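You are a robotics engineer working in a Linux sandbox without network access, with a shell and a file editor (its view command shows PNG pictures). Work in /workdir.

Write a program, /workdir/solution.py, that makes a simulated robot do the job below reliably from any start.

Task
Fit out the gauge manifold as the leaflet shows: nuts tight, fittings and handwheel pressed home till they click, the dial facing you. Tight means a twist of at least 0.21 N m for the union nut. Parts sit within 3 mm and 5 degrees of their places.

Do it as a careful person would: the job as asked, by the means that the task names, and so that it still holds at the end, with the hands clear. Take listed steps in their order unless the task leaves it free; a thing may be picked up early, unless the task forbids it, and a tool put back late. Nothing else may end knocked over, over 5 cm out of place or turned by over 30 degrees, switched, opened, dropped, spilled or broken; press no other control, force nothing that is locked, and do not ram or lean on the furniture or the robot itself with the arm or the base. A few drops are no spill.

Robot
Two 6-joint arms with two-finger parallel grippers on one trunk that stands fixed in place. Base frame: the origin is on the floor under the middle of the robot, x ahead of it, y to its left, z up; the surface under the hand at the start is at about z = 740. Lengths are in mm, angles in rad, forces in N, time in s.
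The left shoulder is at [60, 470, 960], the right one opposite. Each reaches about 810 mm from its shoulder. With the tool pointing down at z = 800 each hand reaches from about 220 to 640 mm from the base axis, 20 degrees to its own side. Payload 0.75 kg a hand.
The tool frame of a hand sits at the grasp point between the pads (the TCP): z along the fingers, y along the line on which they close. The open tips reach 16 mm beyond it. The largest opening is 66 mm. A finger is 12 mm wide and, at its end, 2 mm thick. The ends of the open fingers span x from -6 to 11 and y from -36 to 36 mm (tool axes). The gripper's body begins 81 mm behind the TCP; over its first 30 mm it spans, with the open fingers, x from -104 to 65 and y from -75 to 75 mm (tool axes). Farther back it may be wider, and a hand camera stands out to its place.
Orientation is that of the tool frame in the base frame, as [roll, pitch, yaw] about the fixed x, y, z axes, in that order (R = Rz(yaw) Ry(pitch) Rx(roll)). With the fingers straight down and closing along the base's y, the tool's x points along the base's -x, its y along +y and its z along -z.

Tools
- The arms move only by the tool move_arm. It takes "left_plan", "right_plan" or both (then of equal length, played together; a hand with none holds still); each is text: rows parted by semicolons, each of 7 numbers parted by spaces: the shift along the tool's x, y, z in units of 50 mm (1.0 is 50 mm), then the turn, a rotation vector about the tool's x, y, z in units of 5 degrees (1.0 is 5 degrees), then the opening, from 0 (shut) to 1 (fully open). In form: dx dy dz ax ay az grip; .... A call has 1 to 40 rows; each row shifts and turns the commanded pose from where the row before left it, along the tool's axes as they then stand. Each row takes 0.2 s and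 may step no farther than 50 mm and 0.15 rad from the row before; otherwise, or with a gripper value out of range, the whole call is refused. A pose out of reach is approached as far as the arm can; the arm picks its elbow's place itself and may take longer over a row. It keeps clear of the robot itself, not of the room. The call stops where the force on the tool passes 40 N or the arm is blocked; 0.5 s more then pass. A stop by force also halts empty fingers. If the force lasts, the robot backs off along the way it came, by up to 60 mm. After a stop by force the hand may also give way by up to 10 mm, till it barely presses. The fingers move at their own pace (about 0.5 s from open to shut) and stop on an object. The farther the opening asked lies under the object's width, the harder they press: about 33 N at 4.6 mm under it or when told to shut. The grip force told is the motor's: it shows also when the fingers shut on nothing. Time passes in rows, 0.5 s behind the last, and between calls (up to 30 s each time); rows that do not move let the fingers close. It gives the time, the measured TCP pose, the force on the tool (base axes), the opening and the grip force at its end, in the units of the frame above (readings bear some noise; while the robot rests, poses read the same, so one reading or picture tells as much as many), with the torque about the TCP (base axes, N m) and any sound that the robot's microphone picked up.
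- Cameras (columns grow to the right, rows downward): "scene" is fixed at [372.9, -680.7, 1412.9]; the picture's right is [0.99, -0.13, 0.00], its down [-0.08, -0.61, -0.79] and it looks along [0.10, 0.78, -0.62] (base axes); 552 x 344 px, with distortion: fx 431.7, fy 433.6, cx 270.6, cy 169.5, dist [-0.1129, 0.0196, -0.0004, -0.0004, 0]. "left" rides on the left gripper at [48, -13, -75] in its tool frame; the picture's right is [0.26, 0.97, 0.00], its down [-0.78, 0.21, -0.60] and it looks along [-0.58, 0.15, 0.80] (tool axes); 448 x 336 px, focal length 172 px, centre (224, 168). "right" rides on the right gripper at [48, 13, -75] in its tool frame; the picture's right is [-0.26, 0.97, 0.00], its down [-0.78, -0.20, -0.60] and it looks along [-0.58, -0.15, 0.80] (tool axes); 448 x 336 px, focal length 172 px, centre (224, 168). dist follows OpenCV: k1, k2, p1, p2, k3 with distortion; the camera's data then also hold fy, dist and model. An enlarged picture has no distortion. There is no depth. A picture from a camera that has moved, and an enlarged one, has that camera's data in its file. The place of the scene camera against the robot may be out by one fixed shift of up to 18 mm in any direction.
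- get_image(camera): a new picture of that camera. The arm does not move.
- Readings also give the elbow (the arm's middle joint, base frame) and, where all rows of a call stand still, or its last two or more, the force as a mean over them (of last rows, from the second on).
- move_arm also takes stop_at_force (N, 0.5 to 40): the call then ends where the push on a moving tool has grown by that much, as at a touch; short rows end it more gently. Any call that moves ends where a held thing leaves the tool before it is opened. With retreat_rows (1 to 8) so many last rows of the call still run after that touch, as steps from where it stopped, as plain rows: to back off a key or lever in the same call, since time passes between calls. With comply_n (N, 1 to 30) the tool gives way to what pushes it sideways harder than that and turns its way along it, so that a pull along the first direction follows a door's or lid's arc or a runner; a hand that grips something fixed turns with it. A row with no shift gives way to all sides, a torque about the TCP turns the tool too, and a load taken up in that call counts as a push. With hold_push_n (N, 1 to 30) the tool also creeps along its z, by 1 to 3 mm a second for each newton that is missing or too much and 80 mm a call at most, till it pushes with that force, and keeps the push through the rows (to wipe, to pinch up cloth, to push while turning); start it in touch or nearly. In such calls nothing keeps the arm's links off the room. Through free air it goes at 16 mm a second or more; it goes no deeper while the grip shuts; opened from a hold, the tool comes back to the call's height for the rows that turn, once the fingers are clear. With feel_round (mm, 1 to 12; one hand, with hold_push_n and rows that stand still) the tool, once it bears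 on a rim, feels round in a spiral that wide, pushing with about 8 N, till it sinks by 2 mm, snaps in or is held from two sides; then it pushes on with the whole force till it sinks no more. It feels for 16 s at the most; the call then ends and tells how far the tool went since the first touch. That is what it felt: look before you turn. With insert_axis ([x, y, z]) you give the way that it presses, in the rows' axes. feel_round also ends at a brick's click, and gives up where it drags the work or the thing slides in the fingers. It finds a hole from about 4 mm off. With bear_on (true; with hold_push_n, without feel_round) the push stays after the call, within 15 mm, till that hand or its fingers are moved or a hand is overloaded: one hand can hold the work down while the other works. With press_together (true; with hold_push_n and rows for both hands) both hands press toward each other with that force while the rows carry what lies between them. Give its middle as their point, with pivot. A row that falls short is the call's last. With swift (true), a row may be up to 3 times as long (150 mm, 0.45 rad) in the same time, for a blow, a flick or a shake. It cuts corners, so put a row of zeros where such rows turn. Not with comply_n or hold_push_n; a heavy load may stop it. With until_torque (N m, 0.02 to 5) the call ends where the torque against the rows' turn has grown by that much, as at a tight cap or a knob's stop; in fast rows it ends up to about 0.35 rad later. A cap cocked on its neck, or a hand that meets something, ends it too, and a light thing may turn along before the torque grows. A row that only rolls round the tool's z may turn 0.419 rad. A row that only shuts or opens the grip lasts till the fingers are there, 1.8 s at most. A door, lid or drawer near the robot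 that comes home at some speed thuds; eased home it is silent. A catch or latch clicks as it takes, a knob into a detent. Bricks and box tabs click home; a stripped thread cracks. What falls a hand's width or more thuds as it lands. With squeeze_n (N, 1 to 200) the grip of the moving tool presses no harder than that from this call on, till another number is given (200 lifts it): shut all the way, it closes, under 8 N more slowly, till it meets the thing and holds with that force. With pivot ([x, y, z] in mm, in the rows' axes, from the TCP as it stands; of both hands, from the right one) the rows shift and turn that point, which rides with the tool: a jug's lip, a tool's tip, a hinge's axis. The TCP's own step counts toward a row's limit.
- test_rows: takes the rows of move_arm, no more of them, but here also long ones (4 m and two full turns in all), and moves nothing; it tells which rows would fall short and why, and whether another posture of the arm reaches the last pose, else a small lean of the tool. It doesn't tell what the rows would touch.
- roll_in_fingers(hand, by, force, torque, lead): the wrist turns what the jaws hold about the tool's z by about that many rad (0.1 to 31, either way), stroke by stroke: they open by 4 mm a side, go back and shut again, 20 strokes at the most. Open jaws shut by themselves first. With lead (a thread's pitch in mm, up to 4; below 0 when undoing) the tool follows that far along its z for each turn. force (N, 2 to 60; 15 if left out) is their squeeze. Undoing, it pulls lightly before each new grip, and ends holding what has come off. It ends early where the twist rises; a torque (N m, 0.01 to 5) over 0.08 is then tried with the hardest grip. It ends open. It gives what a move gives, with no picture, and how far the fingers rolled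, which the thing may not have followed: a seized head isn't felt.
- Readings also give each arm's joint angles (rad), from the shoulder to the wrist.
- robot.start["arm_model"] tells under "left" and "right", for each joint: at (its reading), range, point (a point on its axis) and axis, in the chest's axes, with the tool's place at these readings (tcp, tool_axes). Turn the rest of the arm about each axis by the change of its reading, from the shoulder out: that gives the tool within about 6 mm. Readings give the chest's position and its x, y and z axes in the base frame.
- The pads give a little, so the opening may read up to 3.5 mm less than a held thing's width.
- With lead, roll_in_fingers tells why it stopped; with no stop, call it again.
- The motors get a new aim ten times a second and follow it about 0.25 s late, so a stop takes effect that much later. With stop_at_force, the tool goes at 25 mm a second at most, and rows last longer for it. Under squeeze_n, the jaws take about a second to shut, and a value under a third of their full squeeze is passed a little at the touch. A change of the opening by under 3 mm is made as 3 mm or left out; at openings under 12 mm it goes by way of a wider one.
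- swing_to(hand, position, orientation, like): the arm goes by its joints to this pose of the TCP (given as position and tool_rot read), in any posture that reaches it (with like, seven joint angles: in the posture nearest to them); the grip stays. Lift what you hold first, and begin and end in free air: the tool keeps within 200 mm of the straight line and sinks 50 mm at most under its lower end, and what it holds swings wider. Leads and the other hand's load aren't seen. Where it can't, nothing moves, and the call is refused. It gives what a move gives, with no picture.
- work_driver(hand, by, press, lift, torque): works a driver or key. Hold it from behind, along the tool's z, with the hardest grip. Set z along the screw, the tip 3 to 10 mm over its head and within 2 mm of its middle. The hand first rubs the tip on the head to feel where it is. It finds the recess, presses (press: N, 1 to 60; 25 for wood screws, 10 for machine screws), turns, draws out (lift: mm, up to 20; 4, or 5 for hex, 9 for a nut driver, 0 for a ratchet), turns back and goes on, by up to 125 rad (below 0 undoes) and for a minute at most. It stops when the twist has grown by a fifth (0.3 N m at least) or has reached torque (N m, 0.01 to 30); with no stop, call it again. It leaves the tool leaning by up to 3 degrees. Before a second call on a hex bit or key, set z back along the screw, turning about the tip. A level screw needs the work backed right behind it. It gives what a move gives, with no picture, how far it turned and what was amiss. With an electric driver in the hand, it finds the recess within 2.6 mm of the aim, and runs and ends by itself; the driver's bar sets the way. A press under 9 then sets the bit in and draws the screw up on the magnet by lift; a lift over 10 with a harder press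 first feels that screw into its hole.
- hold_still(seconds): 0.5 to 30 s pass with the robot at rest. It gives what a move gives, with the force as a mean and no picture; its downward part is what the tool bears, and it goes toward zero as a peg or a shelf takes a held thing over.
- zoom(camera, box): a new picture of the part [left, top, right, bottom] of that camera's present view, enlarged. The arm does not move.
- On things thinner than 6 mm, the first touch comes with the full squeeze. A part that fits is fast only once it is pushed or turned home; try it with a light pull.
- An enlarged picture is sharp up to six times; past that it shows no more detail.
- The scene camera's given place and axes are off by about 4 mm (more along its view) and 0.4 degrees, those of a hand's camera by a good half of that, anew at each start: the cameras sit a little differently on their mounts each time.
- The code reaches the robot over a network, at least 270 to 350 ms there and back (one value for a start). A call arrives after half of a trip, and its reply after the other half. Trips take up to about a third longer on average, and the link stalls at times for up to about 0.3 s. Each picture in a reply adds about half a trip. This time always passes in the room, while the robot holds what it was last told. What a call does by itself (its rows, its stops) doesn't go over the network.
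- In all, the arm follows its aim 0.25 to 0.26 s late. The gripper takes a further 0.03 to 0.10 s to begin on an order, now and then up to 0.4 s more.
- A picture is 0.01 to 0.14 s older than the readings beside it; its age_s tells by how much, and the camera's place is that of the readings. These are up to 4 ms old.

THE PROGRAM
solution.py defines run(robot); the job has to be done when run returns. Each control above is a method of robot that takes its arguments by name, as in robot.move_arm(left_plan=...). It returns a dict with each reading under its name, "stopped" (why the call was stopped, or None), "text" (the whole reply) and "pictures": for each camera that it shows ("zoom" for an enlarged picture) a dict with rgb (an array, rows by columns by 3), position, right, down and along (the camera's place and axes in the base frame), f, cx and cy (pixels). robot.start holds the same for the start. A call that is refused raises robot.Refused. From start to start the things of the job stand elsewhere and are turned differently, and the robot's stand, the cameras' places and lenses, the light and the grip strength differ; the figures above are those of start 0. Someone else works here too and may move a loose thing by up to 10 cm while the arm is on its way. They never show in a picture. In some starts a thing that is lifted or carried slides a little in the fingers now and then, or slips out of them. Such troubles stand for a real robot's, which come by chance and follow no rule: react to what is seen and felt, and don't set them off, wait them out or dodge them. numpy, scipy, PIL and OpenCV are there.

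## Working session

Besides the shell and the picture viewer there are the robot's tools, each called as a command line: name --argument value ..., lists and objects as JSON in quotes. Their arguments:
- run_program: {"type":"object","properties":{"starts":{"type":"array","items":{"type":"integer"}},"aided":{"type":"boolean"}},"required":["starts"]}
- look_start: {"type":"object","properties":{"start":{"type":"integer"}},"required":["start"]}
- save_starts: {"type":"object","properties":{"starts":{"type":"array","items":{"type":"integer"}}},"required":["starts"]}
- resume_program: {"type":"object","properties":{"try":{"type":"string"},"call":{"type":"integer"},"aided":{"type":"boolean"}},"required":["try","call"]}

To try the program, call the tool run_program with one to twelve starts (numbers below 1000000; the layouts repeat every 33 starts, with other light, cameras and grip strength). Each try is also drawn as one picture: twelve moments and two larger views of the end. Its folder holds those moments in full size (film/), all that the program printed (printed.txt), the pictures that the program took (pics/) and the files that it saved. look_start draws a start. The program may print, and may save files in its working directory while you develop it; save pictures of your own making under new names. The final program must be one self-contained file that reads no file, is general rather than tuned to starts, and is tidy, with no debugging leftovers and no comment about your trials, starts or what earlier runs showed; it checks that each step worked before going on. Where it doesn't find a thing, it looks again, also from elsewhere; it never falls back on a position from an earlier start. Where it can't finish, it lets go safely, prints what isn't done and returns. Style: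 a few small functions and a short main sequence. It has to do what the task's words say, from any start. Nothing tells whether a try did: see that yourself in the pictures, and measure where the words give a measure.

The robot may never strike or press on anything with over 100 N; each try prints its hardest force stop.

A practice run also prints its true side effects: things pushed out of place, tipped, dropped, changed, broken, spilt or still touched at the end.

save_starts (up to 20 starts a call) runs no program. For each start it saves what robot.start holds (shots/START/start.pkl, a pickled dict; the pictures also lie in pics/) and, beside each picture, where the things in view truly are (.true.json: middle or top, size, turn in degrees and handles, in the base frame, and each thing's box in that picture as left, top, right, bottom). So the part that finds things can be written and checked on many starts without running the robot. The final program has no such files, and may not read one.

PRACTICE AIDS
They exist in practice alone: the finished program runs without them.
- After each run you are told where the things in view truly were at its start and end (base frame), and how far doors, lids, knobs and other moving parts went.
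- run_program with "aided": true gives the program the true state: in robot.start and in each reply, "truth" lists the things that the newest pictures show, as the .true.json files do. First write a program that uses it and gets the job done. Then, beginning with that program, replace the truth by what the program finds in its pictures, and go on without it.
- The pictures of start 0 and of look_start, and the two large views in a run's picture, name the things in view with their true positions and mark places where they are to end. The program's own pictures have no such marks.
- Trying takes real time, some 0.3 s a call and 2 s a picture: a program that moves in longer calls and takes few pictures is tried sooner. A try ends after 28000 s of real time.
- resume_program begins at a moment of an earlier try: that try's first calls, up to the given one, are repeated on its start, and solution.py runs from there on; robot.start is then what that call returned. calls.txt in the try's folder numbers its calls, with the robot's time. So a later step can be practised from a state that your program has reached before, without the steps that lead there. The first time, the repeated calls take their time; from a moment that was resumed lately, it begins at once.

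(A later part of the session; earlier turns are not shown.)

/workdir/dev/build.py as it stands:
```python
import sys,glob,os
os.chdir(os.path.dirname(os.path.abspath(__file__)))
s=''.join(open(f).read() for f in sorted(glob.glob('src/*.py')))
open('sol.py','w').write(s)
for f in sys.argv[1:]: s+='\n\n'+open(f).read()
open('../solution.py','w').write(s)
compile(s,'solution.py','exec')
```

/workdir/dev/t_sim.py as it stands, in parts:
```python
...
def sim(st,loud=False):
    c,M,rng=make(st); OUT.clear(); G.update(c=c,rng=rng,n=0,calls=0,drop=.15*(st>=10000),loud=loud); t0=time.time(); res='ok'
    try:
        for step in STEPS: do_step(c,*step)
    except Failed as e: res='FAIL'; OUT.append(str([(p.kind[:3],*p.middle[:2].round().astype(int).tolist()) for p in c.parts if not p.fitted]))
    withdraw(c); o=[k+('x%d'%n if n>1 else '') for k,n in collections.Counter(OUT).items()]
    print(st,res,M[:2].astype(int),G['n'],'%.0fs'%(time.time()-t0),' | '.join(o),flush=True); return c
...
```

```bash
cd /workdir/dev; grep -E 'CARRY|!!|END|carried False' ../runs/034_start1/log.txt | cut -c1-150; grep -E 'look dial' ../runs/034_start1/log.txt | tail -3| cut -c1-170; ls ../runs/034_start1 | head -30; python3 - <<'EOF'
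import t_sim
c=t_sim.sim(1,True)
EOF
```

```text
#47 CARRY ferrule [-100.1,81.8,0.6] tilt 0 left cost 16 cant -0 tool 0/0 reach 344/405 to [0.0,120.0,50.7]
#92 CARRY ferrule [-128.1,-21.4,0.6] tilt 0 left cost 16 cant 0 tool 0/0 reach 408/441 to [0.0,54.0,50.7]
#132 CARRY ferrule [33.3,-66.2,0.3] tilt 0 left cost 19 cant -0 tool 0/0 reach 542/484 to [0.0,-12.0,50.7]
#191 CARRY ferrule [229.4,-32.3,0.8] tilt 0 left cost 77 cant -0 tool 44/44 reach 538/532 to [0.0,-78.0,50.7]
#194 !! Upset the ferrule has shifted
#196 CARRY ferrule [223.4,-37.1,0.3] tilt 0 left cost 122 cant -14 tool 34/30 reach 581/423 to [0.0,-78.0,50.7]
#247 carried False
#247 CARRY ferrule [-0.2,-77.0,52.9] tilt 3 left cost 20 cant -3 tool 3/0 reach 525/532 to [0.0,-78.0,50.7]
#324 CARRY nut [-127.7,-173.1,1.6] tilt 0 left cost 1 cant 0 tool 0/0 reach 542/403 to [0.0,120.0,51.7]
#427 CARRY nut [-54.1,-10.7,0.5] tilt 0 left cost 1 cant 0 tool 0/0 reach 443/440 to [0.0,54.0,51.7]
#531 CARRY nut [-8.1,-215.0,0.1] tilt 0 left cost 28 cant 0 tool 24/24 reach 551/396 to [0.0,-12.0,51.7]
#618 CARRY nut [59.5,-208.7,0.3] tilt 0 right cost 32 cant -0 tool 28/28 reach 490/555 to [0.0,-78.0,51.7]
#722 CARRY hose [110.0,30.0,4.0] tilt 0 left cost 2 cant 0 tool 0/0 reach 542/534 to [0.0,-78.0,38.0]
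#781 CARRY vent [110.0,-110.0,4.0] tilt 0 left cost 27 cant 0 tool 22/22 reach 553/408 to [0.0,-12.0,38.0]
#872 CARRY dial [110.0,-40.0,4.0] tilt 0 left cost 17 cant -4 tool 8/8 reach 556/383 to [0.0,120.0,38.0]
#972 CARRY sensor [110.0,100.0,4.0] tilt 0 left cost 1 cant 0 tool 0/0 reach 509/446 to [0.0,54.0,38.0]
#1031 CARRY handwheel [-98.4,148.4,0.5] tilt 1 left cost 11 cant 1 tool 7/8 reach 275/551 to [0.0,-140.0,49.5]
#1076 END real 1512s
#877 look dial n125 s0.89 True at [109.6,-39.6,3.2] moved [-0.4,0.4,-0.8] tilt 0.3 yaw 0.1
#943 look dial n133 s0.96 True at [0.3,120.0,37.6] moved [0.3,-0.0,-0.4] tilt 0.4 yaw -0.7
#972 look dial n116 s0.85 True at [0.3,120.0,35.8] moved [0.0,-0.0,-2.2] tilt 0.6 yaw 0.2
calls.txt
ck_0.pkl
ck_1.pkl
ck_10.pkl
ck_11.pkl
ck_12.pkl
ck_2.pkl
ck_3.pkl
ck_4.pkl
ck_5.pkl
ck_6.pkl
ck_7.pkl
ck_8.pkl
ck_9.pkl
film
film.png
log.txt
looks
pics
printed.txt
solution.py
spy.txt
1 ok [410 150] 14 15s fer[-128, -22] l c0 t0/0 r6.5/1.2 s411/410 | fer[33, -66] l c0 t0/0 r2.7/1.2 s546/446 | fer[188, -152] r c0 t46/46 r6.5/1.2 s565/551 | fer[224, -36] l c-11 t40/40 r0.5/2.1 s544/533>st | fer[-150, -110] l c0 t0/0 r5.8/1.2 s477/536 | nut[-54, -11] l c0 t0/0 r3.8/8.1 s447/410 | nut[-128, -174] l c0 t0/0 r4.0/8.1 s545/446 | nut[-9, -216] l c0 t24/24 r3.9/8.1 s553/401 | nut[59, -209] r c0 t28/28 r4.0/8.1 s483/549 | hos[110, 30] l c0 t0/0 r6.3/10.8 s548/538 | ven[110, -110] l c0 t22/22 r4.6/20.0 s558/413 | dia[110, -40] l c-4 t8/8 r9.8/20.0 s562/389 | sen[110, 100] l c0 t0/0 r4.5/5.5 s516/451 | han[-98, 147] l c0 t10/10 r3.6/7.1 s272/547
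```

```bash
cd /workdir/dev; python3 build.py xh.py xt.py
```

```text
(no output)
```

run_program --starts '[40,50,51,34,44,49,38,35,42,37,33,39]'

```text
start 40: the program ran to its end; ended at 1681 s after 1006 calls; force stops 0; side effects: none; picture: runs/035_start40/film.png
truly, at the start (base frame, mm): sealing ferrule middle [415.0, 280.0, 746.0], turned 79.0 degrees; sealing ferrule middle [525.0, 254.0, 746.0], turned 103.0 degrees; sealing ferrule middle [371.0, 125.0, 746.0], turned -33.0 degrees; sealing ferrule middle [293.0, 232.0, 746.0], turned 140.0 degrees; union nut middle [406.0, 66.0, 749.0], turned 64.0 degrees; dial gauge middle [570.0, 60.0, 792.0], turned -90.0 degrees; union nut middle [515.0, -121.0, 749.0], turned 36.0 degrees; vacuum sensor middle [570.0, 200.0, 792.0], turned -90.0 degrees; union nut middle [412.0, -143.0, 749.0], turned -173.0 degrees; vent fitting middle [570.0, -10.0, 779.0], turned -90.0 degrees; union nut middle [366.0, 202.0, 749.0], turned -115.0 degrees; hose nozzle middle [570.0, 130.0, 783.0], turned -90.0 degrees; valve handwheel middle [292.0, -171.0, 752.0], turned 96.0 degrees
truly, at the end (base frame, mm): union nut middle [460.0, 154.0, 797.0], turned -159.0 degrees; dial gauge middle [460.0, 220.0, 826.0], turned -91.0 degrees; union nut middle [460.0, 88.0, 797.0], turned -113.0 degrees; vacuum sensor middle [460.0, 154.0, 826.0], turned -114.0 degrees; union nut middle [460.0, 220.0, 797.0], turned 107.0 degrees; hose nozzle middle [460.0, 22.0, 817.0], turned -107.0 degrees; valve handwheel middle [460.0, -40.0, 802.0], turned 90.0 degrees; wear plate middle [560.0, -535.0, 752.0], turned -90.0 degrees

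start 50: the program ran to its end; ended at 1791 s after 1033 calls; force stops 0; side effects: none; picture: runs/035_start50/film.png
truly, at the start (base frame, mm): sealing ferrule middle [315.0, -117.0, 746.0], turned -156.0 degrees; sealing ferrule middle [339.0, -64.0, 746.0], turned -148.0 degrees; sealing ferrule middle [274.0, -187.0, 746.0], turned 176.0 degrees; sealing ferrule middle [408.0, -39.0, 746.0], turned 136.0 degrees; union nut middle [539.0, -312.0, 749.0], turned 135.0 degrees; dial gauge middle [570.0, -90.0, 792.0], turned -90.0 degrees; union nut middle [539.0, 140.0, 749.0], turned 50.0 degrees; vacuum sensor middle [570.0, 50.0, 792.0], turned -90.0 degrees; union nut middle [315.0, 107.0, 749.0], turned 141.0 degrees; vent fitting middle [570.0, -160.0, 779.0], turned -90.0 degrees; union nut middle [501.0, -53.0, 749.0], turned -164.0 degrees; hose nozzle middle [570.0, -20.0, 783.0], turned -90.0 degrees; valve handwheel middle [374.0, 51.0, 752.0], turned 78.0 degrees; leaflet middle [783.0, -61.0, 873.0], turned -82.0 degrees
truly, at the end (base frame, mm): union nut middle [460.0, -62.0, 797.0], turned -51.0 degrees; dial gauge middle [460.0, 70.0, 826.0], turned -90.0 degrees; union nut middle [460.0, -128.0, 797.0], turned -148.0 degrees; vacuum sensor middle [460.0, 4.0, 826.0], turned -126.0 degrees; union nut middle [460.0, 70.0, 797.0], turned 0.0 degrees; vent fitting middle [460.0, -62.0, 813.0], turned -75.0 degrees; union nut middle [460.0, 4.0, 797.0], turned 35.0 degrees; hose nozzle middle [460.0, -128.0, 817.0], turned -61.0 degrees; valve handwheel middle [460.0, -190.0, 802.0], turned 55.0 degrees

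start 51: the program ran to its end; ended at 1690 s after 1041 calls; force stops 0; side effects: none; picture: runs/035_start51/film.png
truly, at the start (base frame, mm): sealing ferrule middle [271.0, -76.0, 746.0], turned 81.0 degrees; sealing ferrule middle [260.0, 39.0, 746.0], turned -157.0 degrees; sealing ferrule middle [381.0, -4.0, 746.0], turned -92.0 degrees; sealing ferrule middle [511.0, -169.0, 746.0], turned -87.0 degrees; union nut middle [362.0, -111.0, 749.0], turned -169.0 degrees; dial gauge middle [570.0, -140.0, 792.0], turned -90.0 degrees; union nut middle [339.0, 75.0, 749.0], turned 110.0 degrees; vacuum sensor middle [570.0, 0.0, 792.0], turned -90.0 degrees; union nut middle [416.0, -129.0, 749.0], turned 89.0 degrees; vent fitting middle [570.0, -210.0, 779.0], turned -90.0 degrees; union nut middle [527.0, -312.0, 749.0], turned 17.0 degrees; hose nozzle middle [570.0, -70.0, 783.0], turned -90.0 degrees; valve handwheel middle [303.0, -209.0, 752.0], turned -1.0 degrees
truly, at the end (base frame, mm): sealing ferrule middle [460.0, -46.0, 797.0], turned -78.0 degrees; union nut middle [460.0, -46.0, 797.0], turned -25.0 degrees; dial gauge middle [460.0, 20.0, 826.0], turned -90.0 degrees; union nut middle [460.0, 20.0, 797.0], turned -94.0 degrees; vacuum sensor middle [460.0, -46.0, 826.0], turned -101.0 degrees; union nut middle [460.0, -178.0, 797.0], turned -28.0 degrees; vent fitting middle [460.0, -112.0, 813.0], turned -75.0 degrees; union nut middle [460.0, -112.0, 797.0], turned -158.0 degrees; hose nozzle middle [460.0, -178.0, 817.0], turned -66.0 degrees; valve handwheel middle [460.0, -240.0, 802.0], turned -10.0 degrees

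start 34: the program ran to its end; ended at 2629 s after 1572 calls; force stops 9, the hardest at 43 N; side effects: none; picture: runs/035_start34/film.png
truly, at the start (base frame, mm): sealing ferrule middle [634.0, 114.0, 746.0], turned 164.0 degrees; sealing ferrule middle [443.0, 84.0, 746.0], turned 60.0 degrees; sealing ferrule middle [281.0, 128.0, 746.0], turned -4.0 degrees; sealing ferrule middle [310.0, 231.0, 746.0], turned 150.0 degrees; union nut middle [356.0, 139.0, 749.0], turned -19.0 degrees; dial gauge middle [520.0, 110.0, 792.0], turned -90.0 degrees; union nut middle [282.0, -23.0, 749.0], turned -109.0 degrees; vacuum sensor middle [520.0, 250.0, 792.0], turned -90.0 degrees; union nut middle [401.0, -66.0, 749.0], turned 113.0 degrees; vent fitting middle [520.0, 40.0, 779.0], turned -90.0 degrees; union nut middle [469.0, -59.0, 749.0], turned -162.0 degrees; hose nozzle middle [520.0, 180.0, 783.0], turned -90.0 degrees; valve handwheel middle [312.0, 298.0, 752.0], turned -18.0 degrees
truly, at the end (base frame, mm): union nut middle [410.0, 204.0, 797.0], turned 110.0 degrees; dial gauge middle [410.0, 270.0, 826.0], turned -89.0 degrees; union nut middle [410.0, 270.0, 797.0], turned 88.0 degrees; vacuum sensor middle [410.0, 204.0, 826.0], turned -78.0 degrees; union nut middle [410.0, 138.0, 797.0], turned -86.0 degrees; vent fitting middle [410.0, 138.0, 813.0], turned 2.0 degrees; union nut middle [410.0, 72.0, 797.0], turned 57.0 degrees; hose nozzle middle [410.0, 72.0, 817.0], turned -85.0 degrees; valve handwheel middle [410.0, 10.0, 802.0], turned -19.0 degrees; wear plate middle [510.0, -485.0, 752.0], turned -90.0 degrees; gear case middle [600.0, -485.0, 757.0], turned -90.0 degrees

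start 44: the program ran to its end; ended at 1953 s after 1123 calls; force stops 1, the hardest at 40 N; side effects: none; picture: runs/035_start44/film.png
truly, at the start (base frame, mm): sealing ferrule middle [504.0, 225.0, 746.0], turned 7.0 degrees; sealing ferrule middle [322.0, -55.0, 746.0], turned 152.0 degrees; sealing ferrule middle [286.0, 210.0, 746.0], turned 135.0 degrees; sealing ferrule middle [300.0, 155.0, 746.0], turned 8.0 degrees; union nut middle [334.0, 29.0, 749.0], turned -168.0 degrees; dial gauge middle [570.0, 10.0, 792.0], turned -90.0 degrees; union nut middle [418.0, 80.0, 749.0], turned 25.0 degrees; vacuum sensor middle [570.0, 150.0, 792.0], turned -90.0 degrees; union nut middle [629.0, 186.0, 749.0], turned 49.0 degrees; vent fitting middle [570.0, -60.0, 779.0], turned -90.0 degrees; union nut middle [502.0, -7.0, 749.0], turned 108.0 degrees; hose nozzle middle [570.0, 80.0, 783.0], turned -90.0 degrees; valve handwheel middle [493.0, -164.0, 752.0], turned 164.0 degrees
truly, at the end (base frame, mm): union nut middle [460.0, 170.0, 797.0], turned -11.0 degrees; dial gauge middle [460.0, 170.0, 826.0], turned -90.0 degrees; union nut middle [460.0, 104.0, 797.0], turned 131.0 degrees; vacuum sensor middle [460.0, 104.0, 826.0], turned -115.0 degrees; union nut middle [460.0, -28.0, 797.0], turned -159.0 degrees; vent fitting middle [460.0, 38.0, 813.0], turned -83.0 degrees; union nut middle [460.0, 38.0, 797.0], turned 17.0 degrees; hose nozzle middle [460.0, -28.0, 817.0], turned -106.0 degrees; valve handwheel middle [460.0, -90.0, 802.0], turned 169.0 degrees; wear plate middle [560.0, -585.0, 752.0], turned -90.0 degrees

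start 49: the program ran to its end; ended at 1779 s after 1070 calls; force stops 1, the hardest at 53 N; side effects: none; picture: runs/035_start49/film.png
truly, at the start (base frame, mm): sealing ferrule middle [292.0, 177.0, 746.0], turned -129.0 degrees; sealing ferrule middle [400.0, 297.0, 746.0], turned -114.0 degrees; sealing ferrule middle [505.0, 26.0, 746.0], turned -3.0 degrees; sealing ferrule middle [548.0, 304.0, 746.0], turned -162.0 degrees; union nut middle [367.0, -23.0, 749.0], turned -179.0 degrees; dial gauge middle [570.0, 60.0, 792.0], turned -90.0 degrees; union nut middle [639.0, 142.0, 749.0], turned -136.0 degrees; vacuum sensor middle [570.0, 200.0, 792.0], turned -90.0 degrees; union nut middle [414.0, -166.0, 749.0], turned -14.0 degrees; vent fitting middle [570.0, -10.0, 779.0], turned -90.0 degrees; union nut middle [361.0, 160.0, 749.0], turned -24.0 degrees; hose nozzle middle [570.0, 130.0, 783.0], turned -90.0 degrees; valve handwheel middle [316.0, -80.0, 752.0], turned 62.0 degrees
truly, at the end (base frame, mm): union nut middle [460.0, 154.0, 797.0], turned 50.0 degrees; dial gauge middle [460.0, 220.0, 826.0], turned -90.0 degrees; union nut middle [460.0, 22.0, 797.0], turned 51.0 degrees; vacuum sensor middle [460.0, 154.0, 826.0], turned 20.0 degrees; union nut middle [460.0, 88.0, 797.0], turned -139.0 degrees; vent fitting middle [460.0, 88.0, 813.0], turned -81.0 degrees; union nut middle [460.0, 220.0, 797.0], turned 141.0 degrees; hose nozzle middle [460.0, 22.0, 817.0], turned -100.0 degrees; valve handwheel middle [460.0, -40.0, 802.0], turned 55.0 degrees; wear plate middle [560.0, -535.0, 752.0], turned -90.0 degrees

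start 38: the program ran to its end; ended at 1844 s after 1116 calls; force stops 0; side effects: none; picture: runs/035_start38/film.png
truly, at the start (base frame, mm): sealing ferrule middle [380.0, 16.0, 746.0], turned 67.0 degrees; sealing ferrule middle [526.0, 29.0, 746.0], turned 166.0 degrees; sealing ferrule middle [489.0, 127.0, 746.0], turned 107.0 degrees; sealing ferrule middle [276.0, 120.0, 746.0], turned -120.0 degrees; union nut middle [275.0, -151.0, 749.0], turned 96.0 degrees; dial gauge middle [570.0, -40.0, 792.0], turned -90.0 degrees; union nut middle [359.0, -276.0, 749.0], turned -39.0 degrees; vacuum sensor middle [570.0, 100.0, 792.0], turned -90.0 degrees; union nut middle [450.0, -264.0, 749.0], turned -32.0 degrees; vent fitting middle [570.0, -110.0, 779.0], turned -90.0 degrees; union nut middle [318.0, -4.0, 749.0], turned -147.0 degrees; hose nozzle middle [570.0, 30.0, 783.0], turned -90.0 degrees; valve handwheel middle [423.0, 212.0, 752.0], turned 163.0 degrees
truly, at the end (base frame, mm): union nut middle [460.0, 54.0, 797.0], turned -30.0 degrees; dial gauge middle [460.0, 120.0, 826.0], turned -89.0 degrees; union nut middle [460.0, -78.0, 797.0], turned -175.0 degrees; vacuum sensor middle [460.0, 54.0, 826.0], turned -125.0 degrees; union nut middle [460.0, -12.0, 797.0], turned -151.0 degrees; vent fitting middle [460.0, -12.0, 813.0], turned -83.0 degrees; union nut middle [460.0, 120.0, 797.0], turned 25.0 degrees; hose nozzle middle [460.0, -78.0, 817.0], turned -117.0 degrees; valve handwheel middle [460.0, -140.0, 802.0], turned 116.0 degrees; wear plate middle [560.0, -635.0, 752.0], turned -90.0 degrees

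start 35: the program ran to its end; ended at 1827 s after 1108 calls; force stops 0; side effects: none; picture: runs/035_start35/film.png
truly, at the start (base frame, mm): sealing ferrule middle [522.0, -7.0, 746.0], turned 60.0 degrees; sealing ferrule middle [418.0, -63.0, 746.0], turned 12.0 degrees; sealing ferrule middle [326.0, -61.0, 746.0], turned -153.0 degrees; sealing ferrule middle [383.0, 173.0, 746.0], turned 97.0 degrees; union nut middle [498.0, -99.0, 749.0], turned 80.0 degrees; dial gauge middle [570.0, -90.0, 792.0], turned -90.0 degrees; union nut middle [484.0, 143.0, 749.0], turned -64.0 degrees; vacuum sensor middle [570.0, 50.0, 792.0], turned -90.0 degrees; union nut middle [402.0, 111.0, 749.0], turned 21.0 degrees; vent fitting middle [570.0, -160.0, 779.0], turned -90.0 degrees; union nut middle [668.0, -100.0, 749.0], turned 25.0 degrees; hose nozzle middle [570.0, -20.0, 783.0], turned -90.0 degrees; valve handwheel middle [316.0, 70.0, 752.0], turned -136.0 degrees
truly, at the end (base frame, mm): union nut middle [460.0, -62.0, 797.0], turned -39.0 degrees; dial gauge middle [460.0, 70.0, 826.0], turned -90.0 degrees; union nut middle [460.0, 4.0, 797.0], turned -167.0 degrees; vacuum sensor middle [460.0, 4.0, 826.0], turned -127.0 degrees; vent fitting middle [460.0, -62.0, 813.0], turned -77.0 degrees; union nut middle [460.0, -128.0, 797.0], turned -39.0 degrees; hose nozzle middle [460.0, -128.0, 817.0], turned -91.0 degrees; valve handwheel middle [460.0, -190.0, 802.0], turned -165.0 degrees

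start 42: the program ran to its end; ended at 1799 s after 1054 calls; force stops 0; side effects: none; picture: runs/035_start42/film.png
truly, at the start (base frame, mm): sealing ferrule middle [292.0, -27.0, 746.0], turned 72.0 degrees; sealing ferrule middle [329.0, -39.0, 746.0], turned 100.0 degrees; sealing ferrule middle [376.0, 48.0, 746.0], turned -45.0 degrees; sealing ferrule middle [491.0, 186.0, 746.0], turned -54.0 degrees; union nut middle [638.0, -156.0, 749.0], turned 83.0 degrees; dial gauge middle [570.0, -40.0, 792.0], turned -90.0 degrees; union nut middle [346.0, -212.0, 749.0], turned 32.0 degrees; vacuum sensor middle [570.0, 100.0, 792.0], turned -90.0 degrees; union nut middle [642.0, 44.0, 749.0], turned -109.0 degrees; vent fitting middle [570.0, -110.0, 779.0], turned -90.0 degrees; union nut middle [576.0, -193.0, 749.0], turned -130.0 degrees; hose nozzle middle [570.0, 30.0, 783.0], turned -90.0 degrees; valve handwheel middle [297.0, -130.0, 752.0], turned 37.0 degrees
truly, at the end (base frame, mm): union nut middle [460.0, -12.0, 797.0], turned -66.0 degrees; dial gauge middle [460.0, 120.0, 826.0], turned -91.0 degrees; union nut middle [460.0, 120.0, 797.0], turned -136.0 degrees; vacuum sensor middle [460.0, 54.0, 826.0], turned 32.0 degrees; union nut middle [460.0, -78.0, 797.0], turned 29.0 degrees; vent fitting middle [460.0, -12.0, 813.0], turned -82.0 degrees; union nut middle [460.0, 54.0, 797.0], turned 103.0 degrees; hose nozzle middle [460.0, -78.0, 817.0], turned -106.0 degrees; valve handwheel middle [460.0, -140.0, 802.0], turned 29.0 degrees; wear plate middle [560.0, -635.0, 752.0], turned -90.0 degrees

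start 37: the program ran to its end; ended at 2004 s after 944 calls; force stops 0; side effects: manifold nut on the floor; picture: runs/035_start37/film.png
truly, at the start (base frame, mm): sealing ferrule middle [368.0, 161.0, 746.0], turned -128.0 degrees; sealing ferrule middle [509.0, 28.0, 746.0], turned 89.0 degrees; sealing ferrule middle [391.0, -2.0, 746.0], turned -122.0 degrees; sealing ferrule middle [370.0, -115.0, 746.0], turned 107.0 degrees; union nut middle [306.0, 141.0, 749.0], turned -173.0 degrees; dial gauge middle [570.0, 10.0, 792.0], turned -90.0 degrees; union nut middle [495.0, 224.0, 749.0], turned 147.0 degrees; vacuum sensor middle [570.0, 150.0, 792.0], turned -90.0 degrees; union nut middle [635.0, 114.0, 749.0], turned 55.0 degrees; vent fitting middle [570.0, -60.0, 779.0], turned -90.0 degrees; union nut middle [293.0, 25.0, 749.0], turned 106.0 degrees; hose nozzle middle [570.0, 80.0, 783.0], turned -90.0 degrees; valve handwheel middle [416.0, 40.0, 752.0], turned -179.0 degrees
truly, at the end (base frame, mm): sealing ferrule middle [460.0, -28.0, 797.0], turned -153.0 degrees; union nut middle [460.0, 170.0, 797.0], turned -13.0 degrees; dial gauge middle [570.0, 10.0, 792.0], turned -90.0 degrees; union nut middle [460.0, 104.0, 797.0], turned -135.0 degrees; vacuum sensor middle [310.0, -2.0, 755.0], turned -179.0 degrees; union nut middle [460.0, 38.0, 797.0], turned -112.0 degrees; vent fitting middle [570.0, -60.0, 779.0], turned -90.0 degrees; hose nozzle middle [570.0, 80.0, 783.0], turned -90.0 degrees; valve handwheel middle [422.0, 33.0, 752.0], turned 179.0 degrees; wear plate middle [560.0, -585.0, 752.0], turned -90.0 degrees
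Stopped: no nut was found. Not done: nut (hose port), hose, vent, dial, sensor, handwheel

start 33: the program ran to its end; ended at 1840 s after 1065 calls; force stops 0; side effects: none; picture: runs/035_start33/film.png
truly, at the start (base frame, mm): sealing ferrule middle [389.0, 46.0, 746.0], turned 141.0 degrees; sealing ferrule middle [405.0, 8.0, 746.0], turned 50.0 degrees; sealing ferrule middle [622.0, 145.0, 746.0], turned -171.0 degrees; sealing ferrule middle [528.0, 208.0, 746.0], turned -154.0 degrees; union nut middle [318.0, -62.0, 749.0], turned 62.0 degrees; dial gauge middle [570.0, -40.0, 792.0], turned -90.0 degrees; union nut middle [572.0, -219.0, 749.0], turned 45.0 degrees; vacuum sensor middle [570.0, 100.0, 792.0], turned -90.0 degrees; union nut middle [497.0, -20.0, 749.0], turned 105.0 degrees; vent fitting middle [570.0, -110.0, 779.0], turned -90.0 degrees; union nut middle [267.0, 81.0, 749.0], turned -156.0 degrees; hose nozzle middle [570.0, 30.0, 783.0], turned -90.0 degrees; valve handwheel middle [296.0, -142.0, 752.0], turned 15.0 degrees
truly, at the end (base frame, mm): union nut middle [460.0, 54.0, 797.0], turned -85.0 degrees; dial gauge middle [460.0, 120.0, 826.0], turned -91.0 degrees; union nut middle [460.0, -12.0, 797.0], turned -150.0 degrees; vacuum sensor middle [460.0, 54.0, 826.0], turned -127.0 degrees; union nut middle [460.0, -78.0, 797.0], turned -19.0 degrees; vent fitting middle [460.0, -12.0, 813.0], turned -83.0 degrees; union nut middle [460.0, 120.0, 797.0], turned 67.0 degrees; hose nozzle middle [460.0, -78.0, 817.0], turned -118.0 degrees; valve handwheel middle [460.0, -140.0, 802.0], turned 0.0 degrees; wear plate middle [560.0, -635.0, 752.0], turned -90.0 degrees

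start 39: the program ran to its end; ended at 1930 s after 1168 calls; force stops 0; side effects: none; picture: runs/035_start39/film.png
truly, at the start (base frame, mm): sealing ferrule middle [505.0, 42.0, 746.0], turned -94.0 degrees; sealing ferrule middle [475.0, 118.0, 746.0], turned 54.0 degrees; sealing ferrule middle [431.0, -77.0, 746.0], turned -143.0 degrees; sealing ferrule middle [403.0, -162.0, 746.0], turned -111.0 degrees; union nut middle [296.0, 97.0, 749.0], turned -69.0 degrees; dial gauge middle [570.0, -140.0, 792.0], turned -90.0 degrees; union nut middle [649.0, -186.0, 749.0], turned -71.0 degrees; vacuum sensor middle [570.0, 0.0, 792.0], turned -90.0 degrees; union nut middle [556.0, -327.0, 749.0], turned 169.0 degrees; vent fitting middle [570.0, -210.0, 779.0], turned -90.0 degrees; union nut middle [398.0, -301.0, 749.0], turned -172.0 degrees; hose nozzle middle [570.0, -70.0, 783.0], turned -90.0 degrees; valve handwheel middle [310.0, -130.0, 752.0], turned -114.0 degrees
truly, at the end (base frame, mm): sealing ferrule middle [460.0, -46.0, 797.0], turned -109.0 degrees; union nut middle [460.0, 20.0, 797.0], turned 140.0 degrees; dial gauge middle [460.0, 20.0, 826.0], turned -90.0 degrees; union nut middle [460.0, -178.0, 797.0], turned 57.0 degrees; vacuum sensor middle [460.0, -46.0, 826.0], turned -100.0 degrees; union nut middle [460.0, -46.0, 797.0], turned 49.0 degrees; vent fitting middle [460.0, -112.0, 813.0], turned -77.0 degrees; union nut middle [460.0, -112.0, 797.0], turned 54.0 degrees; hose nozzle middle [460.0, -178.0, 817.0], turned -68.0 degrees; valve handwheel middle [460.0, -240.0, 802.0], turned -145.0 degrees
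```

```bash
cd /workdir/dev; for s in 37 34 44 49; do echo == $s; grep -E 'CARRY|!!|END|carried False|searched' ../runs/035_start$s/log.txt | cut -c1-140 | awk -v s=$s '{ if (s==37 || $0 ~ /!!|False/ || prev ~ /!!|False/) print; prev=$0 }'; done
```

```text
== 37
#55 searched v110,-110 d110,-40 h110,30 s110,100 n-166,-25 n-153,91 f-88,-164 f-68,-50 f52,-19 h-42,-7 n184,71 f-92,111 n35,175 missing []
#55 CARRY ferrule [-92.3,110.8,0.5] tilt 0 left cost 16 cant -0 tool 0/0 reach 440/506 to [0.0,120.0,50.7]
#122 CARRY ferrule [-67.5,-50.4,1.6] tilt 0 left cost 24 cant 0 tool 8/8 reach 550/519 to [0.0,54.0,50.7]
#159 CARRY ferrule [-88.5,-164.4,1.3] tilt 0 right cost 48 cant -0 tool 24/24 reach 390/564 to [0.0,-12.0,50.7]
#197 CARRY ferrule [52.4,-19.0,1.2] tilt 0 left cost 54 cant 0 tool 26/26 reach 563/550 to [0.0,-78.0,50.7]
#215 !! Upset the fingers did not close on the ferrule
#220 searched v110,-110 d110,-40 h110,30 s110,100 n-166,-25 n-153,91 h-42,-7 n184,71 n35,175 f81,-12 missing []
#220 CARRY ferrule [80.9,-12.3,0.3] tilt 0 left cost 55 cant -0 tool 30/30 reach 546/537 to [0.0,-78.0,50.7]
#231 !! Upset stopped in row 7 (left hand): the held thing left the tool; the commanded pose is now the measured one
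#236 searched v110,-110 d110,-40 h110,30 s110,100 n-166,-25 n-153,91 h-42,-7 n184,71 n35,175 f66,-17 missing []
#236 CARRY ferrule [66.5,-16.5,-0.0] tilt 0 left cost 54 cant -0 tool 30/30 reach 555/541 to [0.0,-78.0,50.7]
#279 CARRY nut [-152.8,90.8,2.8] tilt 0 left cost 0 cant -0 tool 0/0 reach 415/506 to [0.0,120.0,51.7]
#387 CARRY nut [-166.0,-25.5,1.8] tilt 0 left cost 2 cant 0 tool 0/0 reach 507/548 to [0.0,54.0,51.7]
#398 !! Upset stopped in row 8 (left hand): the held thing left the tool; the commanded pose is now the measured one
#403 searched v110,-110 d110,-40 h110,30 s110,100 h-42,-7 n184,71 n35,175 n-63,44 missing []
#403 CARRY nut [34.7,175.4,1.6] tilt 0 left cost 4 cant 0 tool 0/0 reach 501/548 to [0.0,54.0,51.7]
#512 CARRY nut [-62.6,43.5,20.6] tilt 180 right cost 107 cant -0 tool 42/48 reach 534/471 to [-145.4,-58.0,16.0]
#541 CARRY nut [-146.4,-58.0,17.3] tilt 90 left cost 50 cant 0 tool 24/66 reach 448/533 to [0.0,-12.0,51.7]
#555 !! Upset stopped in row 19 (left hand): the held thing left the tool; the commanded pose is now the measured one
#637 searched v110,-110 d110,-40 h110,30 s110,100 n174,63 h-37,-15 missing ['nut']
#637 CARRY sensor [110.0,100.0,4.0] tilt 0 left cost 105 cant 0 tool 66/24 reach 530/451 to [-150.0,-98.0,15.0]
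#758 searched v110,-110 d110,-40 h110,30 s-148,-99 n174,63 h-38,-17 missing ['nut']
#758 CARRY nut [173.8,63.5,1.2] tilt 0 left cost 41 cant -0 tool 36/36 reach 555/467 to [0.0,-12.0,51.7]
#943 searched v110,-110 d110,-40 h110,30 s-148,-99 h-39,-17 missing ['nut']
#943 !! Failed no nut was found
#944 END real 2153s
== 34
#175 !! Upset the ferrule has shifted
#177 CARRY ferrule [223.6,-37.0,0.6] tilt 0 left cost 203 cant -12 tool 33/33 reach 581/480 to [-150.0,-110.0,-0.0]
#307 !! Upset the ferrule does not go in
#339 CARRY nut [-127.6,-172.8,2.1] tilt 0 left cost 1 cant 0 tool 0/0 reach 542/403 to [0.0,120.0,51.7]
#451 !! Upset stopped in row 3 (left hand): the held thing left the tool; the commanded pose is now the measured one
#470 CARRY nut [-52.3,-7.5,0.8] tilt 0 left cost 1 cant -0 tool 0/0 reach 439/440 to [0.0,54.0,51.7]
#849 !! Upset stopped in row 9 (left hand): the held thing left the tool; the commanded pose is now the measured one
#855 searched d110,-40 s110,100 h-98,147 v60,-112 missing []
#1030 carried False
#1030 CARRY dial [-0.3,120.0,35.2] tilt 1 left cost 3 cant -1 tool 1/0 reach 407/410 to [0.0,120.0,38.0]
#1078 !! Upset stopped in row 2 (left hand): the force on the tool passed its limit at 40 N (the readings are from after the stop); the comm
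#1083 carried False
#1083 CARRY dial [0.5,120.0,36.1] tilt 0 left cost 11 cant 0 tool 0/0 reach 405/405 to [0.0,120.0,38.0]
#1129 !! Upset stopped in row 2 (left hand): the force on the tool passed its limit at 40 N (the readings are from after the stop); the comm
#1134 carried False
#1134 CARRY dial [0.6,120.0,35.8] tilt 1 left cost 14 cant 0 tool 12/12 reach 446/447 to [0.0,120.0,38.0]
#1181 !! Upset stopped in row 2 (left hand): the force on the tool passed its limit at 40 N (the readings are from after the stop); the comm
#1186 carried False
#1186 CARRY dial [0.6,120.0,36.1] tilt 0 left cost 16 cant -1 tool 12/12 reach 372/372 to [0.0,120.0,38.0]
#1233 !! Upset stopped in row 2 (left hand): the force on the tool passed its limit at 40 N (the readings are from after the stop); the comm
#1238 carried False
#1238 CARRY dial [0.4,120.0,36.2] tilt 0 left cost 21 cant 11 tool 12/12 reach 444/443 to [0.0,120.0,38.0]
#1320 !! Upset the fingers did not close on the sensor
#1324 searched h-98,147 s110,100 missing []
#1361 !! Upset the fingers did not close on the sensor
#1365 searched h-98,147 s110,100 missing []
#1402 !! Upset the fingers did not close on the sensor
#1406 searched h-98,147 s110,100 missing []
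#1434 !! Upset stopped in row 3 (left hand): the force on the tool passed its limit at 40 N (the readings are from after the stop); the comm
#1436 CARRY sensor [109.2,100.2,3.4] tilt 0 left cost 4 cant -0 tool 0/0 reach 507/444 to [0.0,54.0,38.0]
#1439 !! Upset stopped in row 10 (left hand): the force on the tool passed its limit at 40 N (the readings are from after the stop); the com
#1441 CARRY sensor [109.2,100.2,3.4] tilt 0 left cost 5 cant 0 tool 0/0 reach 506/444 to [0.0,54.0,38.0]
#1442 !! Upset stopped in row 31 (left hand): the force on the tool passed its limit at 43 N (the readings are from after the stop); the com
#1444 CARRY sensor [109.2,100.2,3.4] tilt 0 left cost 6 cant -0 tool 0/0 reach 506/443 to [0.0,54.0,38.0]
#1445 !! Upset stopped in row 33 (left hand): the force on the tool passed its limit at 40 N (the readings are from after the stop); the com
#1447 CARRY sensor [109.2,100.2,3.4] tilt 0 left cost 7 cant 0 tool 0/0 reach 505/442 to [0.0,54.0,38.0]
#1452 !! Upset the sensor has shifted
#1454 CARRY sensor [109.0,100.5,2.6] tilt 5 left cost 10 cant -5 tool 5/0 reach 525/445 to [0.0,54.0,38.0]
#1455 !! Upset stopped in row 40 (left hand): the force on the tool passed its limit at 40 N (the readings are from after the stop); the com
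#1457 CARRY sensor [109.0,100.5,2.6] tilt 5 left cost 11 cant -4 tool 5/0 reach 524/442 to [0.0,54.0,38.0]
== 44
#168 !! Upset stopped in row 2 (left hand): the force on the tool passed its limit at 40 N (the readings are from after the stop); the comma
#173 CARRY ferrule [-159.9,106.7,1.3] tilt 0 left cost 28 cant -0 tool 12/12 reach 352/548 to [0.0,-12.0,50.7]
== 49
#180 !! Upset the ferrule is not where it was
#185 searched v110,-110 d110,-40 h110,30 s110,100 n-46,-265 n-92,-123 n184,46 h-143,-179 n-99,60 f64,10 missing []
#592 carried False
#592 CARRY nut [183.7,46.0,1.4] tilt 0 left cost 47 cant 0 tool 40/40 reach 550/473 to [0.0,-78.0,51.7]
#597 !! Upset the nut has shifted
#599 CARRY nut [178.1,42.7,1.4] tilt 1 left cost 53 cant 0 tool 35/36 reach 555/539 to [0.0,-78.0,51.7]
#716 !! Upset stopped in row 2 (left hand): the force on the tool passed its limit at 53 N (the readings are from after the stop); the comma
#739 CARRY hose [110.0,30.0,4.0] tilt 0 left cost 24 cant 0 tool 22/22 reach 545/534 to [0.0,-78.0,38.0]
```

```bash
cd /workdir/dev; for s in 40 50 51 38 35 42 33 39; do echo == $s; grep -E 'CARRY|!!|END|carried False' ../runs/035_start$s/log.txt | cut -c1-130 | awk -v s=$s '{ if ($0 ~ /!!|False/ || prev ~ /!!|False/) print; prev=$0 }'; done
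```

```text
== 40
#75 !! Upset the ferrule is not where it was
#80 CARRY ferrule [-45.2,179.6,0.5] tilt 0 left cost 17 cant -0 tool 0/0 reach 408/480 to [0.0,120.0,50.7]
#156 !! Upset the ferrule has shifted
#158 CARRY ferrule [64.9,153.6,0.2] tilt 0 left cost 20 cant -0 tool 4/4 reach 504/545 to [0.0,-12.0,50.7]
== 50
== 51
== 38
#177 !! Upset stopped in row 4 (left hand): the held thing left the tool; the commanded pose is now the measured one
#192 CARRY ferrule [71.0,121.8,0.3] tilt 0 left cost 34 cant -0 tool 10/10 reach 547/531 to [-80.0,0.0,-0.0]
== 35
#574 carried False
#574 CARRY nut [209.3,-49.1,0.8] tilt 0 right cost 72 cant -0 tool 44/44 reach 578/536 to [0.0,-78.0,51.7]
#919 !! Upset the dial does not go in
#984 CARRY sensor [110.0,100.0,4.0] tilt 0 left cost 39 cant 0 tool 32/32 reach 554/528 to [0.0,54.0,38.0]
== 42
== 33
#86 !! Upset the ferrule is not where it was
#91 CARRY ferrule [-70.1,108.4,0.7] tilt 0 left cost 16 cant 0 tool 0/0 reach 490/535 to [0.0,120.0,50.7]
== 39
#241 !! Upset the ferrule is not where it was
#246 CARRY ferrule [-190.6,40.3,0.9] tilt 0 right cost 16 cant -0 tool 0/0 reach 465/503 to [0.0,-78.0,50.7]
#345 !! Upset the ferrule does not go in
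#406 CARRY nut [-163.4,195.5,2.1] tilt 0 left cost 19 cant -0 tool 16/16 reach 388/550 to [0.0,120.0,51.7]
```

```bash
cd /workdir/dev; cat lg.sh; ./lg.sh 035_start34 940 1090 | cut -c1-420
```

```text
#!/bin/bash
# lg.sh run from-call to-call : compact log
awk -v a=$2 -v b=${3:-99999} '{n=substr($1,2)+0} n>=a&&n<=b' /workdir/runs/$1/log.txt | sed -E 's/stopped in row [0-9]+ \((left|right) hand\): //; s/the force on the tool passed its limit at/FORCE/; s/ \(the readings are from after the stop\)//; s/; the commanded pose is now the measured one//' | awk '{ if (length($0)>230) print substr($0,1,120) " ... " substr($0,length($0)-104); else print }'
#959 push True 2.2@0/0.9 0.8@0/0.1 0.9@0/0.6 0.3@1/1.4 0.3@1/1.4 0.3@2/1.4 0.3@3/1.0 0.2@4/0.8 0.1@5/0.8 0.0@6/0.7 0.0@7/0.5 -0.1@9/0.8 -0.0@10/0.5 -0.8@12/0.3!heard: snap
#963 look vent n81 s0.99 True at [-0.2,-11.7,37.7] moved [-0.2,1.5,-0.3] tilt 0.3 
#963 carried True
#963 STEP 10 dial None real 1815s
#963 CARRY dial [-174.5,-220.7,12.1] tilt 90 left cost 62 cant 0 tool 54/36 reach 452/301 to [0.0,120.0,38.0]
#968 look dial n137 s0.91 True at [-175.6,-220.4,12.4] moved [-1.1,0.2,0.4] tilt 90.3 yaw -116.2
#976 hand dial n86 s0.86 moved(tool) [1.8,0.0,1.5] [0.2,1.4,-0.2] w 47.8
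#979 hand dial n75 s0.77 moved(tool) [0.1,0.0,0.2] [-0.0,0.0,0.1] w 47.8
#995 push False 30.6@0/0.3 27.9@1/1.8 26.6@1/1.4 26.3@1/0.3 26.5@2/0.6 25.9@3/1.0 26.2@3/1.2 26.1@4/1.1 26.1@5/1.4 26.1@6/1.9 25.8@7/2.6 25.8@8/2.7
#998 hand dial n74 s0.76 moved(tool) [-0.0,-0.0,-0.0] [0.0,-0.0,-0.0] w 47.8
#1026 push True 29.3@0/1.4 27.5@0/1.2 26.6@0/0.8 25.6@0/0.5 25.7@0/0.4 23.0@1/1.0 18.6@1/0.7 15.1@1/0.6 13.5@1/0.5 10.1@ ... 1/0.9 -0.7@1/0.4 -0.9@1/1.6 -1.1@2/2.7 -1.1@3/1.6 -1.3@4/1.4 -1.3@5/1.2 -1.3@6/1.2 -2.4@7/0.8!heard: snap
#1030 look dial n81 s0.65 True at [-0.3,120.0,35.2] moved [-0.3,-0.0,-2.8] tilt 1.1 yaw 0.5
#1030 carried False
#1030 CARRY dial [-0.3,120.0,35.2] tilt 1 left cost 3 cant -1 tool 1/0 reach 407/410 to [0.0,120.0,38.0]
#1034 look dial n109 s0.80 True at [0.5,120.0,36.7] moved [0.8,0.1,1.5] tilt 0.1 yaw 0.5
#1049 push False -1.3@0/0.5 -1.7@0/0.4 -1.6@1/0.5 -1.7@2/0.4 -1.7@3/0.4 -1.6@4/0.5 -1.5@5/0.4 -1.5@6/0.4 -1.5@7/0.5 -1.6@8/0.4
#1053 look dial n117 s0.86 True at [-0.4,120.0,36.1] moved [-0.4,-0.0,-1.9] tilt 0.5 yaw 0.7
#1053 PRESS left tool 6 reach 403
#1078 !! Upset FORCE 40 N
#1079 push False -0.3@0/0.4 -0.4@0/0.2 -0.3@1/0.7 -0.6@2/0.4 -0.6@3/0.4 -0.6@4/0.6 -0.6@5/0.5 -1.0@6/0.5 -1.0@6/0.5 -1.0@7/0.5 -0.9@9/0.6 -1.0@10/0.7 -1.1@12/0.6 -1.2@15/0.5 -1.0@18/0.7 -1.1@21/0.7 -1.1@26/0.7
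#1083 look dial n117 s0.85 True at [0.5,120.0,36.1] moved [0.9,0.0,0.0] tilt 0.2 yaw 0.6
#1083 carried False
#1083 CARRY dial [0.5,120.0,36.1] tilt 0 left cost 11 cant 0 tool 0/0 reach 405/405 to [0.0,120.0,38.0]
#1086 look dial n100 s0.84 True at [2.5,120.0,36.8] moved [2.0,0.0,0.7] tilt 2.5 yaw 0.7
```

```bash
cd /workdir/dev; ./lg.sh 035_start34 1238 1572 | cut -c1-260
```

```text
#1238 look dial n116 s0.84 True at [0.4,120.0,36.2] moved [-0.2,0.0,-0.4] tilt 0.1 yaw 0.5
#1238 carried False
#1238 CARRY dial [0.4,120.0,36.2] tilt 0 left cost 21 cant 11 tool 12/12 reach 444/443 to [0.0,120.0,38.0]
#1241 look dial n113 s0.84 True at [0.3,120.0,36.7] moved [-0.1,-0.0,0.5] tilt 0.4 yaw 0.5
#1256 push False -1.3@0/0.3 -1.3@0/0.3 -1.2@1/0.5 -1.2@2/0.5 -1.2@3/0.5 -1.3@4/0.5 -1.3@5/0.2 -1.2@6/0.4 -1.3@7/0.3 -1.3@8/0.3
#1260 look dial n114 s0.84 True at [0.2,120.0,36.3] moved [0.2,-0.0,-1.7] tilt 0.8 yaw 0.5
#1260 PRESS left tool 6 reach 403
#1288 push True 0.1@0/0.1 -0.0@0/0.9 -0.4@1/1.0 -0.5@1/0.9 -0.6@2/0.8 -0.5@3/1.0 -0.6@4/0.8 -0.3@5/1.1 -0.4@6/1.1 -0.7@7 ... .6@10/0.8 -0.6@12/0.8 -0.8@15/1.0 -0.9@18/0.8 -0.9@21/0.8 -0.8@26/1.0 -1.2@31/1.1 -1.2@31/1.1 -0.2@32/0.8
#1292 look dial n113 s0.82 True at [0.5,120.0,35.7] moved [0.3,-0.0,-2.3] tilt 0.4 yaw 0.5
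#1292 carried True
#1292 STEP 11 sensor None real 2170s
#1292 CARRY sensor [110.0,100.0,4.0] tilt 0 left cost 1 cant 0 tool 0/0 reach 508/445 to [0.0,54.0,38.0]
#1297 look sensor n160 s0.86 True at [110.2,100.3,3.1] moved [0.2,0.3,-0.9] tilt 0.2 
#1319 settle 10 [-13.2,6.2,-20.0]
#1320 !! Upset the fingers did not close on the sensor
#1320 recover 
#1324 look sensor n149 s0.89 True at [110.2,99.8,2.9] moved [-0.0,-0.5,-0.3] tilt 0.2 
#1324 searched h-98,147 s110,100 missing []
#1324 CARRY sensor [110.2,99.8,2.9] tilt 0 left cost 2 cant -0 tool 0/0 reach 509/445 to [0.0,54.0,38.0]
#1329 look sensor n162 s0.88 True at [110.3,100.0,2.9] moved [0.1,0.2,0.1] tilt 0.2 
#1345 settle 10 [-10.5,5.0,-19.2]
#1360 settle 10 [-15.3,7.3,-21.1]
#1361 !! Upset the fingers did not close on the sensor
#1361 recover 
#1365 look sensor n153 s0.92 True at [110.4,99.8,3.3] moved [0.2,-0.3,0.4] tilt 0.2 
#1365 searched h-98,147 s110,100 missing []
#1365 CARRY sensor [110.4,99.8,3.3] tilt 0 left cost 3 cant 0 tool 0/0 reach 508/445 to [0.0,54.0,38.0]
#1370 look sensor n158 s0.87 True at [109.7,99.5,3.1] moved [-0.8,-0.3,-0.2] tilt 0.2 
#1382 settle 10 [-10.2,5.0,-20.0]
#1401 settle 10 [-18.2,9.4,-36.0]
#1402 !! Upset the fingers did not close on the sensor
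#1402 recover 
#1406 look sensor n152 s0.88 True at [109.6,100.1,2.9] moved [-0.1,0.6,-0.3] tilt 0.1 
#1406 searched h-98,147 s110,100 missing []
#1406 CARRY sensor [109.6,100.1,2.9] tilt 0 left cost 4 cant -0 tool 0/0 reach 506/445 to [0.0,54.0,38.0]
#1411 look sensor n160 s0.86 True at [109.2,100.2,3.4] moved [-0.4,0.1,0.5] tilt 0.3 
#1425 settle 10 [-10.5,5.3,-18.8]
#1434 !! Upset FORCE 40 N
#1434 recover 
#1436 CARRY sensor [109.2,100.2,3.4] tilt 0 left cost 4 cant -0 tool 0/0 reach 507/444 to [0.0,54.0,38.0]
#1439 !! Upset FORCE 40 N
#1439 recover 
#1441 CARRY sensor [109.2,100.2,3.4] tilt 0 left cost 5 cant 0 tool 0/0 reach 506/444 to [0.0,54.0,38.0]
#1442 !! Upset FORCE 43 N
#1442 recover 
#1444 CARRY sensor [109.2,100.2,3.4] tilt 0 left cost 6 cant -0 tool 0/0 reach 506/443 to [0.0,54.0,38.0]
#1445 !! Upset FORCE 40 N
#1445 recover 
#1447 CARRY sensor [109.2,100.2,3.4] tilt 0 left cost 7 cant 0 tool 0/0 reach 505/442 to [0.0,54.0,38.0]
#1452 look sensor n150 s0.88 True at [109.0,100.5,2.6] moved [-0.2,0.3,-0.8] tilt 4.6 
#1452 !! Upset the sensor has shifted
#1452 recover 
#1454 CARRY sensor [109.0,100.5,2.6] tilt 5 left cost 10 cant -5 tool 5/0 reach 525/445 to [0.0,54.0,38.0]
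#1455 !! Upset FORCE 40 N
#1455 recover 
#1457 CARRY sensor [109.0,100.5,2.6] tilt 5 left cost 11 cant -4 tool 5/0 reach 524/442 to [0.0,54.0,38.0]
#1460 look sensor n163 s0.94 True at [110.4,99.7,3.7] moved [1.3,-0.8,1.0] tilt 0.3 
#1487 draw 1.1@-0/0.4 1.7@-2/0.3 3.0@-3/0.3 4.0@-4/0.4 5.5@-6/0.4 6.3@-3/0.3 6.4@-4/0.3 8.1@-6/0.5 9.0@-3/0.4 9.7@-4/0.4 ... .7@-4/0.6 16.6@-6/0.2 17.2@-3/0.2 19.0@-4/0.6 19.8@-2/0.8 19.9@-4/1.0 21.9@-5/1.3 23.0@-3/0.6 25.2@-4/0.5
#1489 hand sensor n108 s0.84 moved(tool) [0.2,-0.1,0.5] [-0.6,0.4,0.0] w 29.4
#1492 hand sensor n108 s0.84 moved(tool) [-0.2,-0.3,0.2] [0.2,-0.1,-0.0] w 29.4
#1526 push True 29.5@0/1.1 29.1@0/1.0 26.1@1/0.7 24.4@1/0.4 21.5@1/0.7 19.5@1/0.5 16.8@1/0.2 13.3@1/0.2 10.7@1/0.1 9.6@1 ... @2/1.1 0.5@3/1.1 0.5@4/1.1 0.3@5/1.5 -0.1@6/1.1 -0.1@7/1.1 -0.2@9/1.2 -0.5@10/2.0 -1.6@12/1.6!heard: snap
#1530 look sensor n156 s0.91 True at [-0.6,54.4,36.8] moved [-0.6,0.4,-1.2] tilt 0.2 
#1530 carried True
#1530 STEP 12 handwheel None real 2420s
#1530 CARRY handwheel [-98.1,146.6,0.4] tilt 1 left cost 11 cant 1 tool 7/8 reach 276/550 to [0.0,-140.0,49.5]
#1535 look handwheel n137 s0.77 True at [-97.5,146.8,-0.2] moved [0.6,0.2,-0.6] tilt 0.7 
#1540 hand handwheel n80 s0.74 moved(tool) [0.6,-0.2,0.8] [0.1,-0.6,-0.5] w 30.4
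#1543 hand handwheel n82 s0.77 moved(tool) [-0.0,0.0,0.1] [-0.1,0.0,0.1] w 30.4
#1567 push True 8.3@0/0.0 6.3@0/0.8 3.4@0/0.4 2.3@0/0.1 1.9@0/0.7 2.0@0/0.5 2.1@1/0.6 1.6@2/0.7 1.6@2/0.7 1.5@3/0.3 1.6@4/0.6 2.0@5/0.1 1.4@6/0.3 1.7@6/0.1 1.5@7/0.4 1.4@9/0.7 1.4@10/0.7 0.6@12/0.4!heard: snap
#1571 look handwheel n139 s0.79 True at [-0.0,-139.8,49.9] moved [-0.0,0.2,0.4] tilt 1.1 
#1571 carried True
#1572 END real 2470s
```

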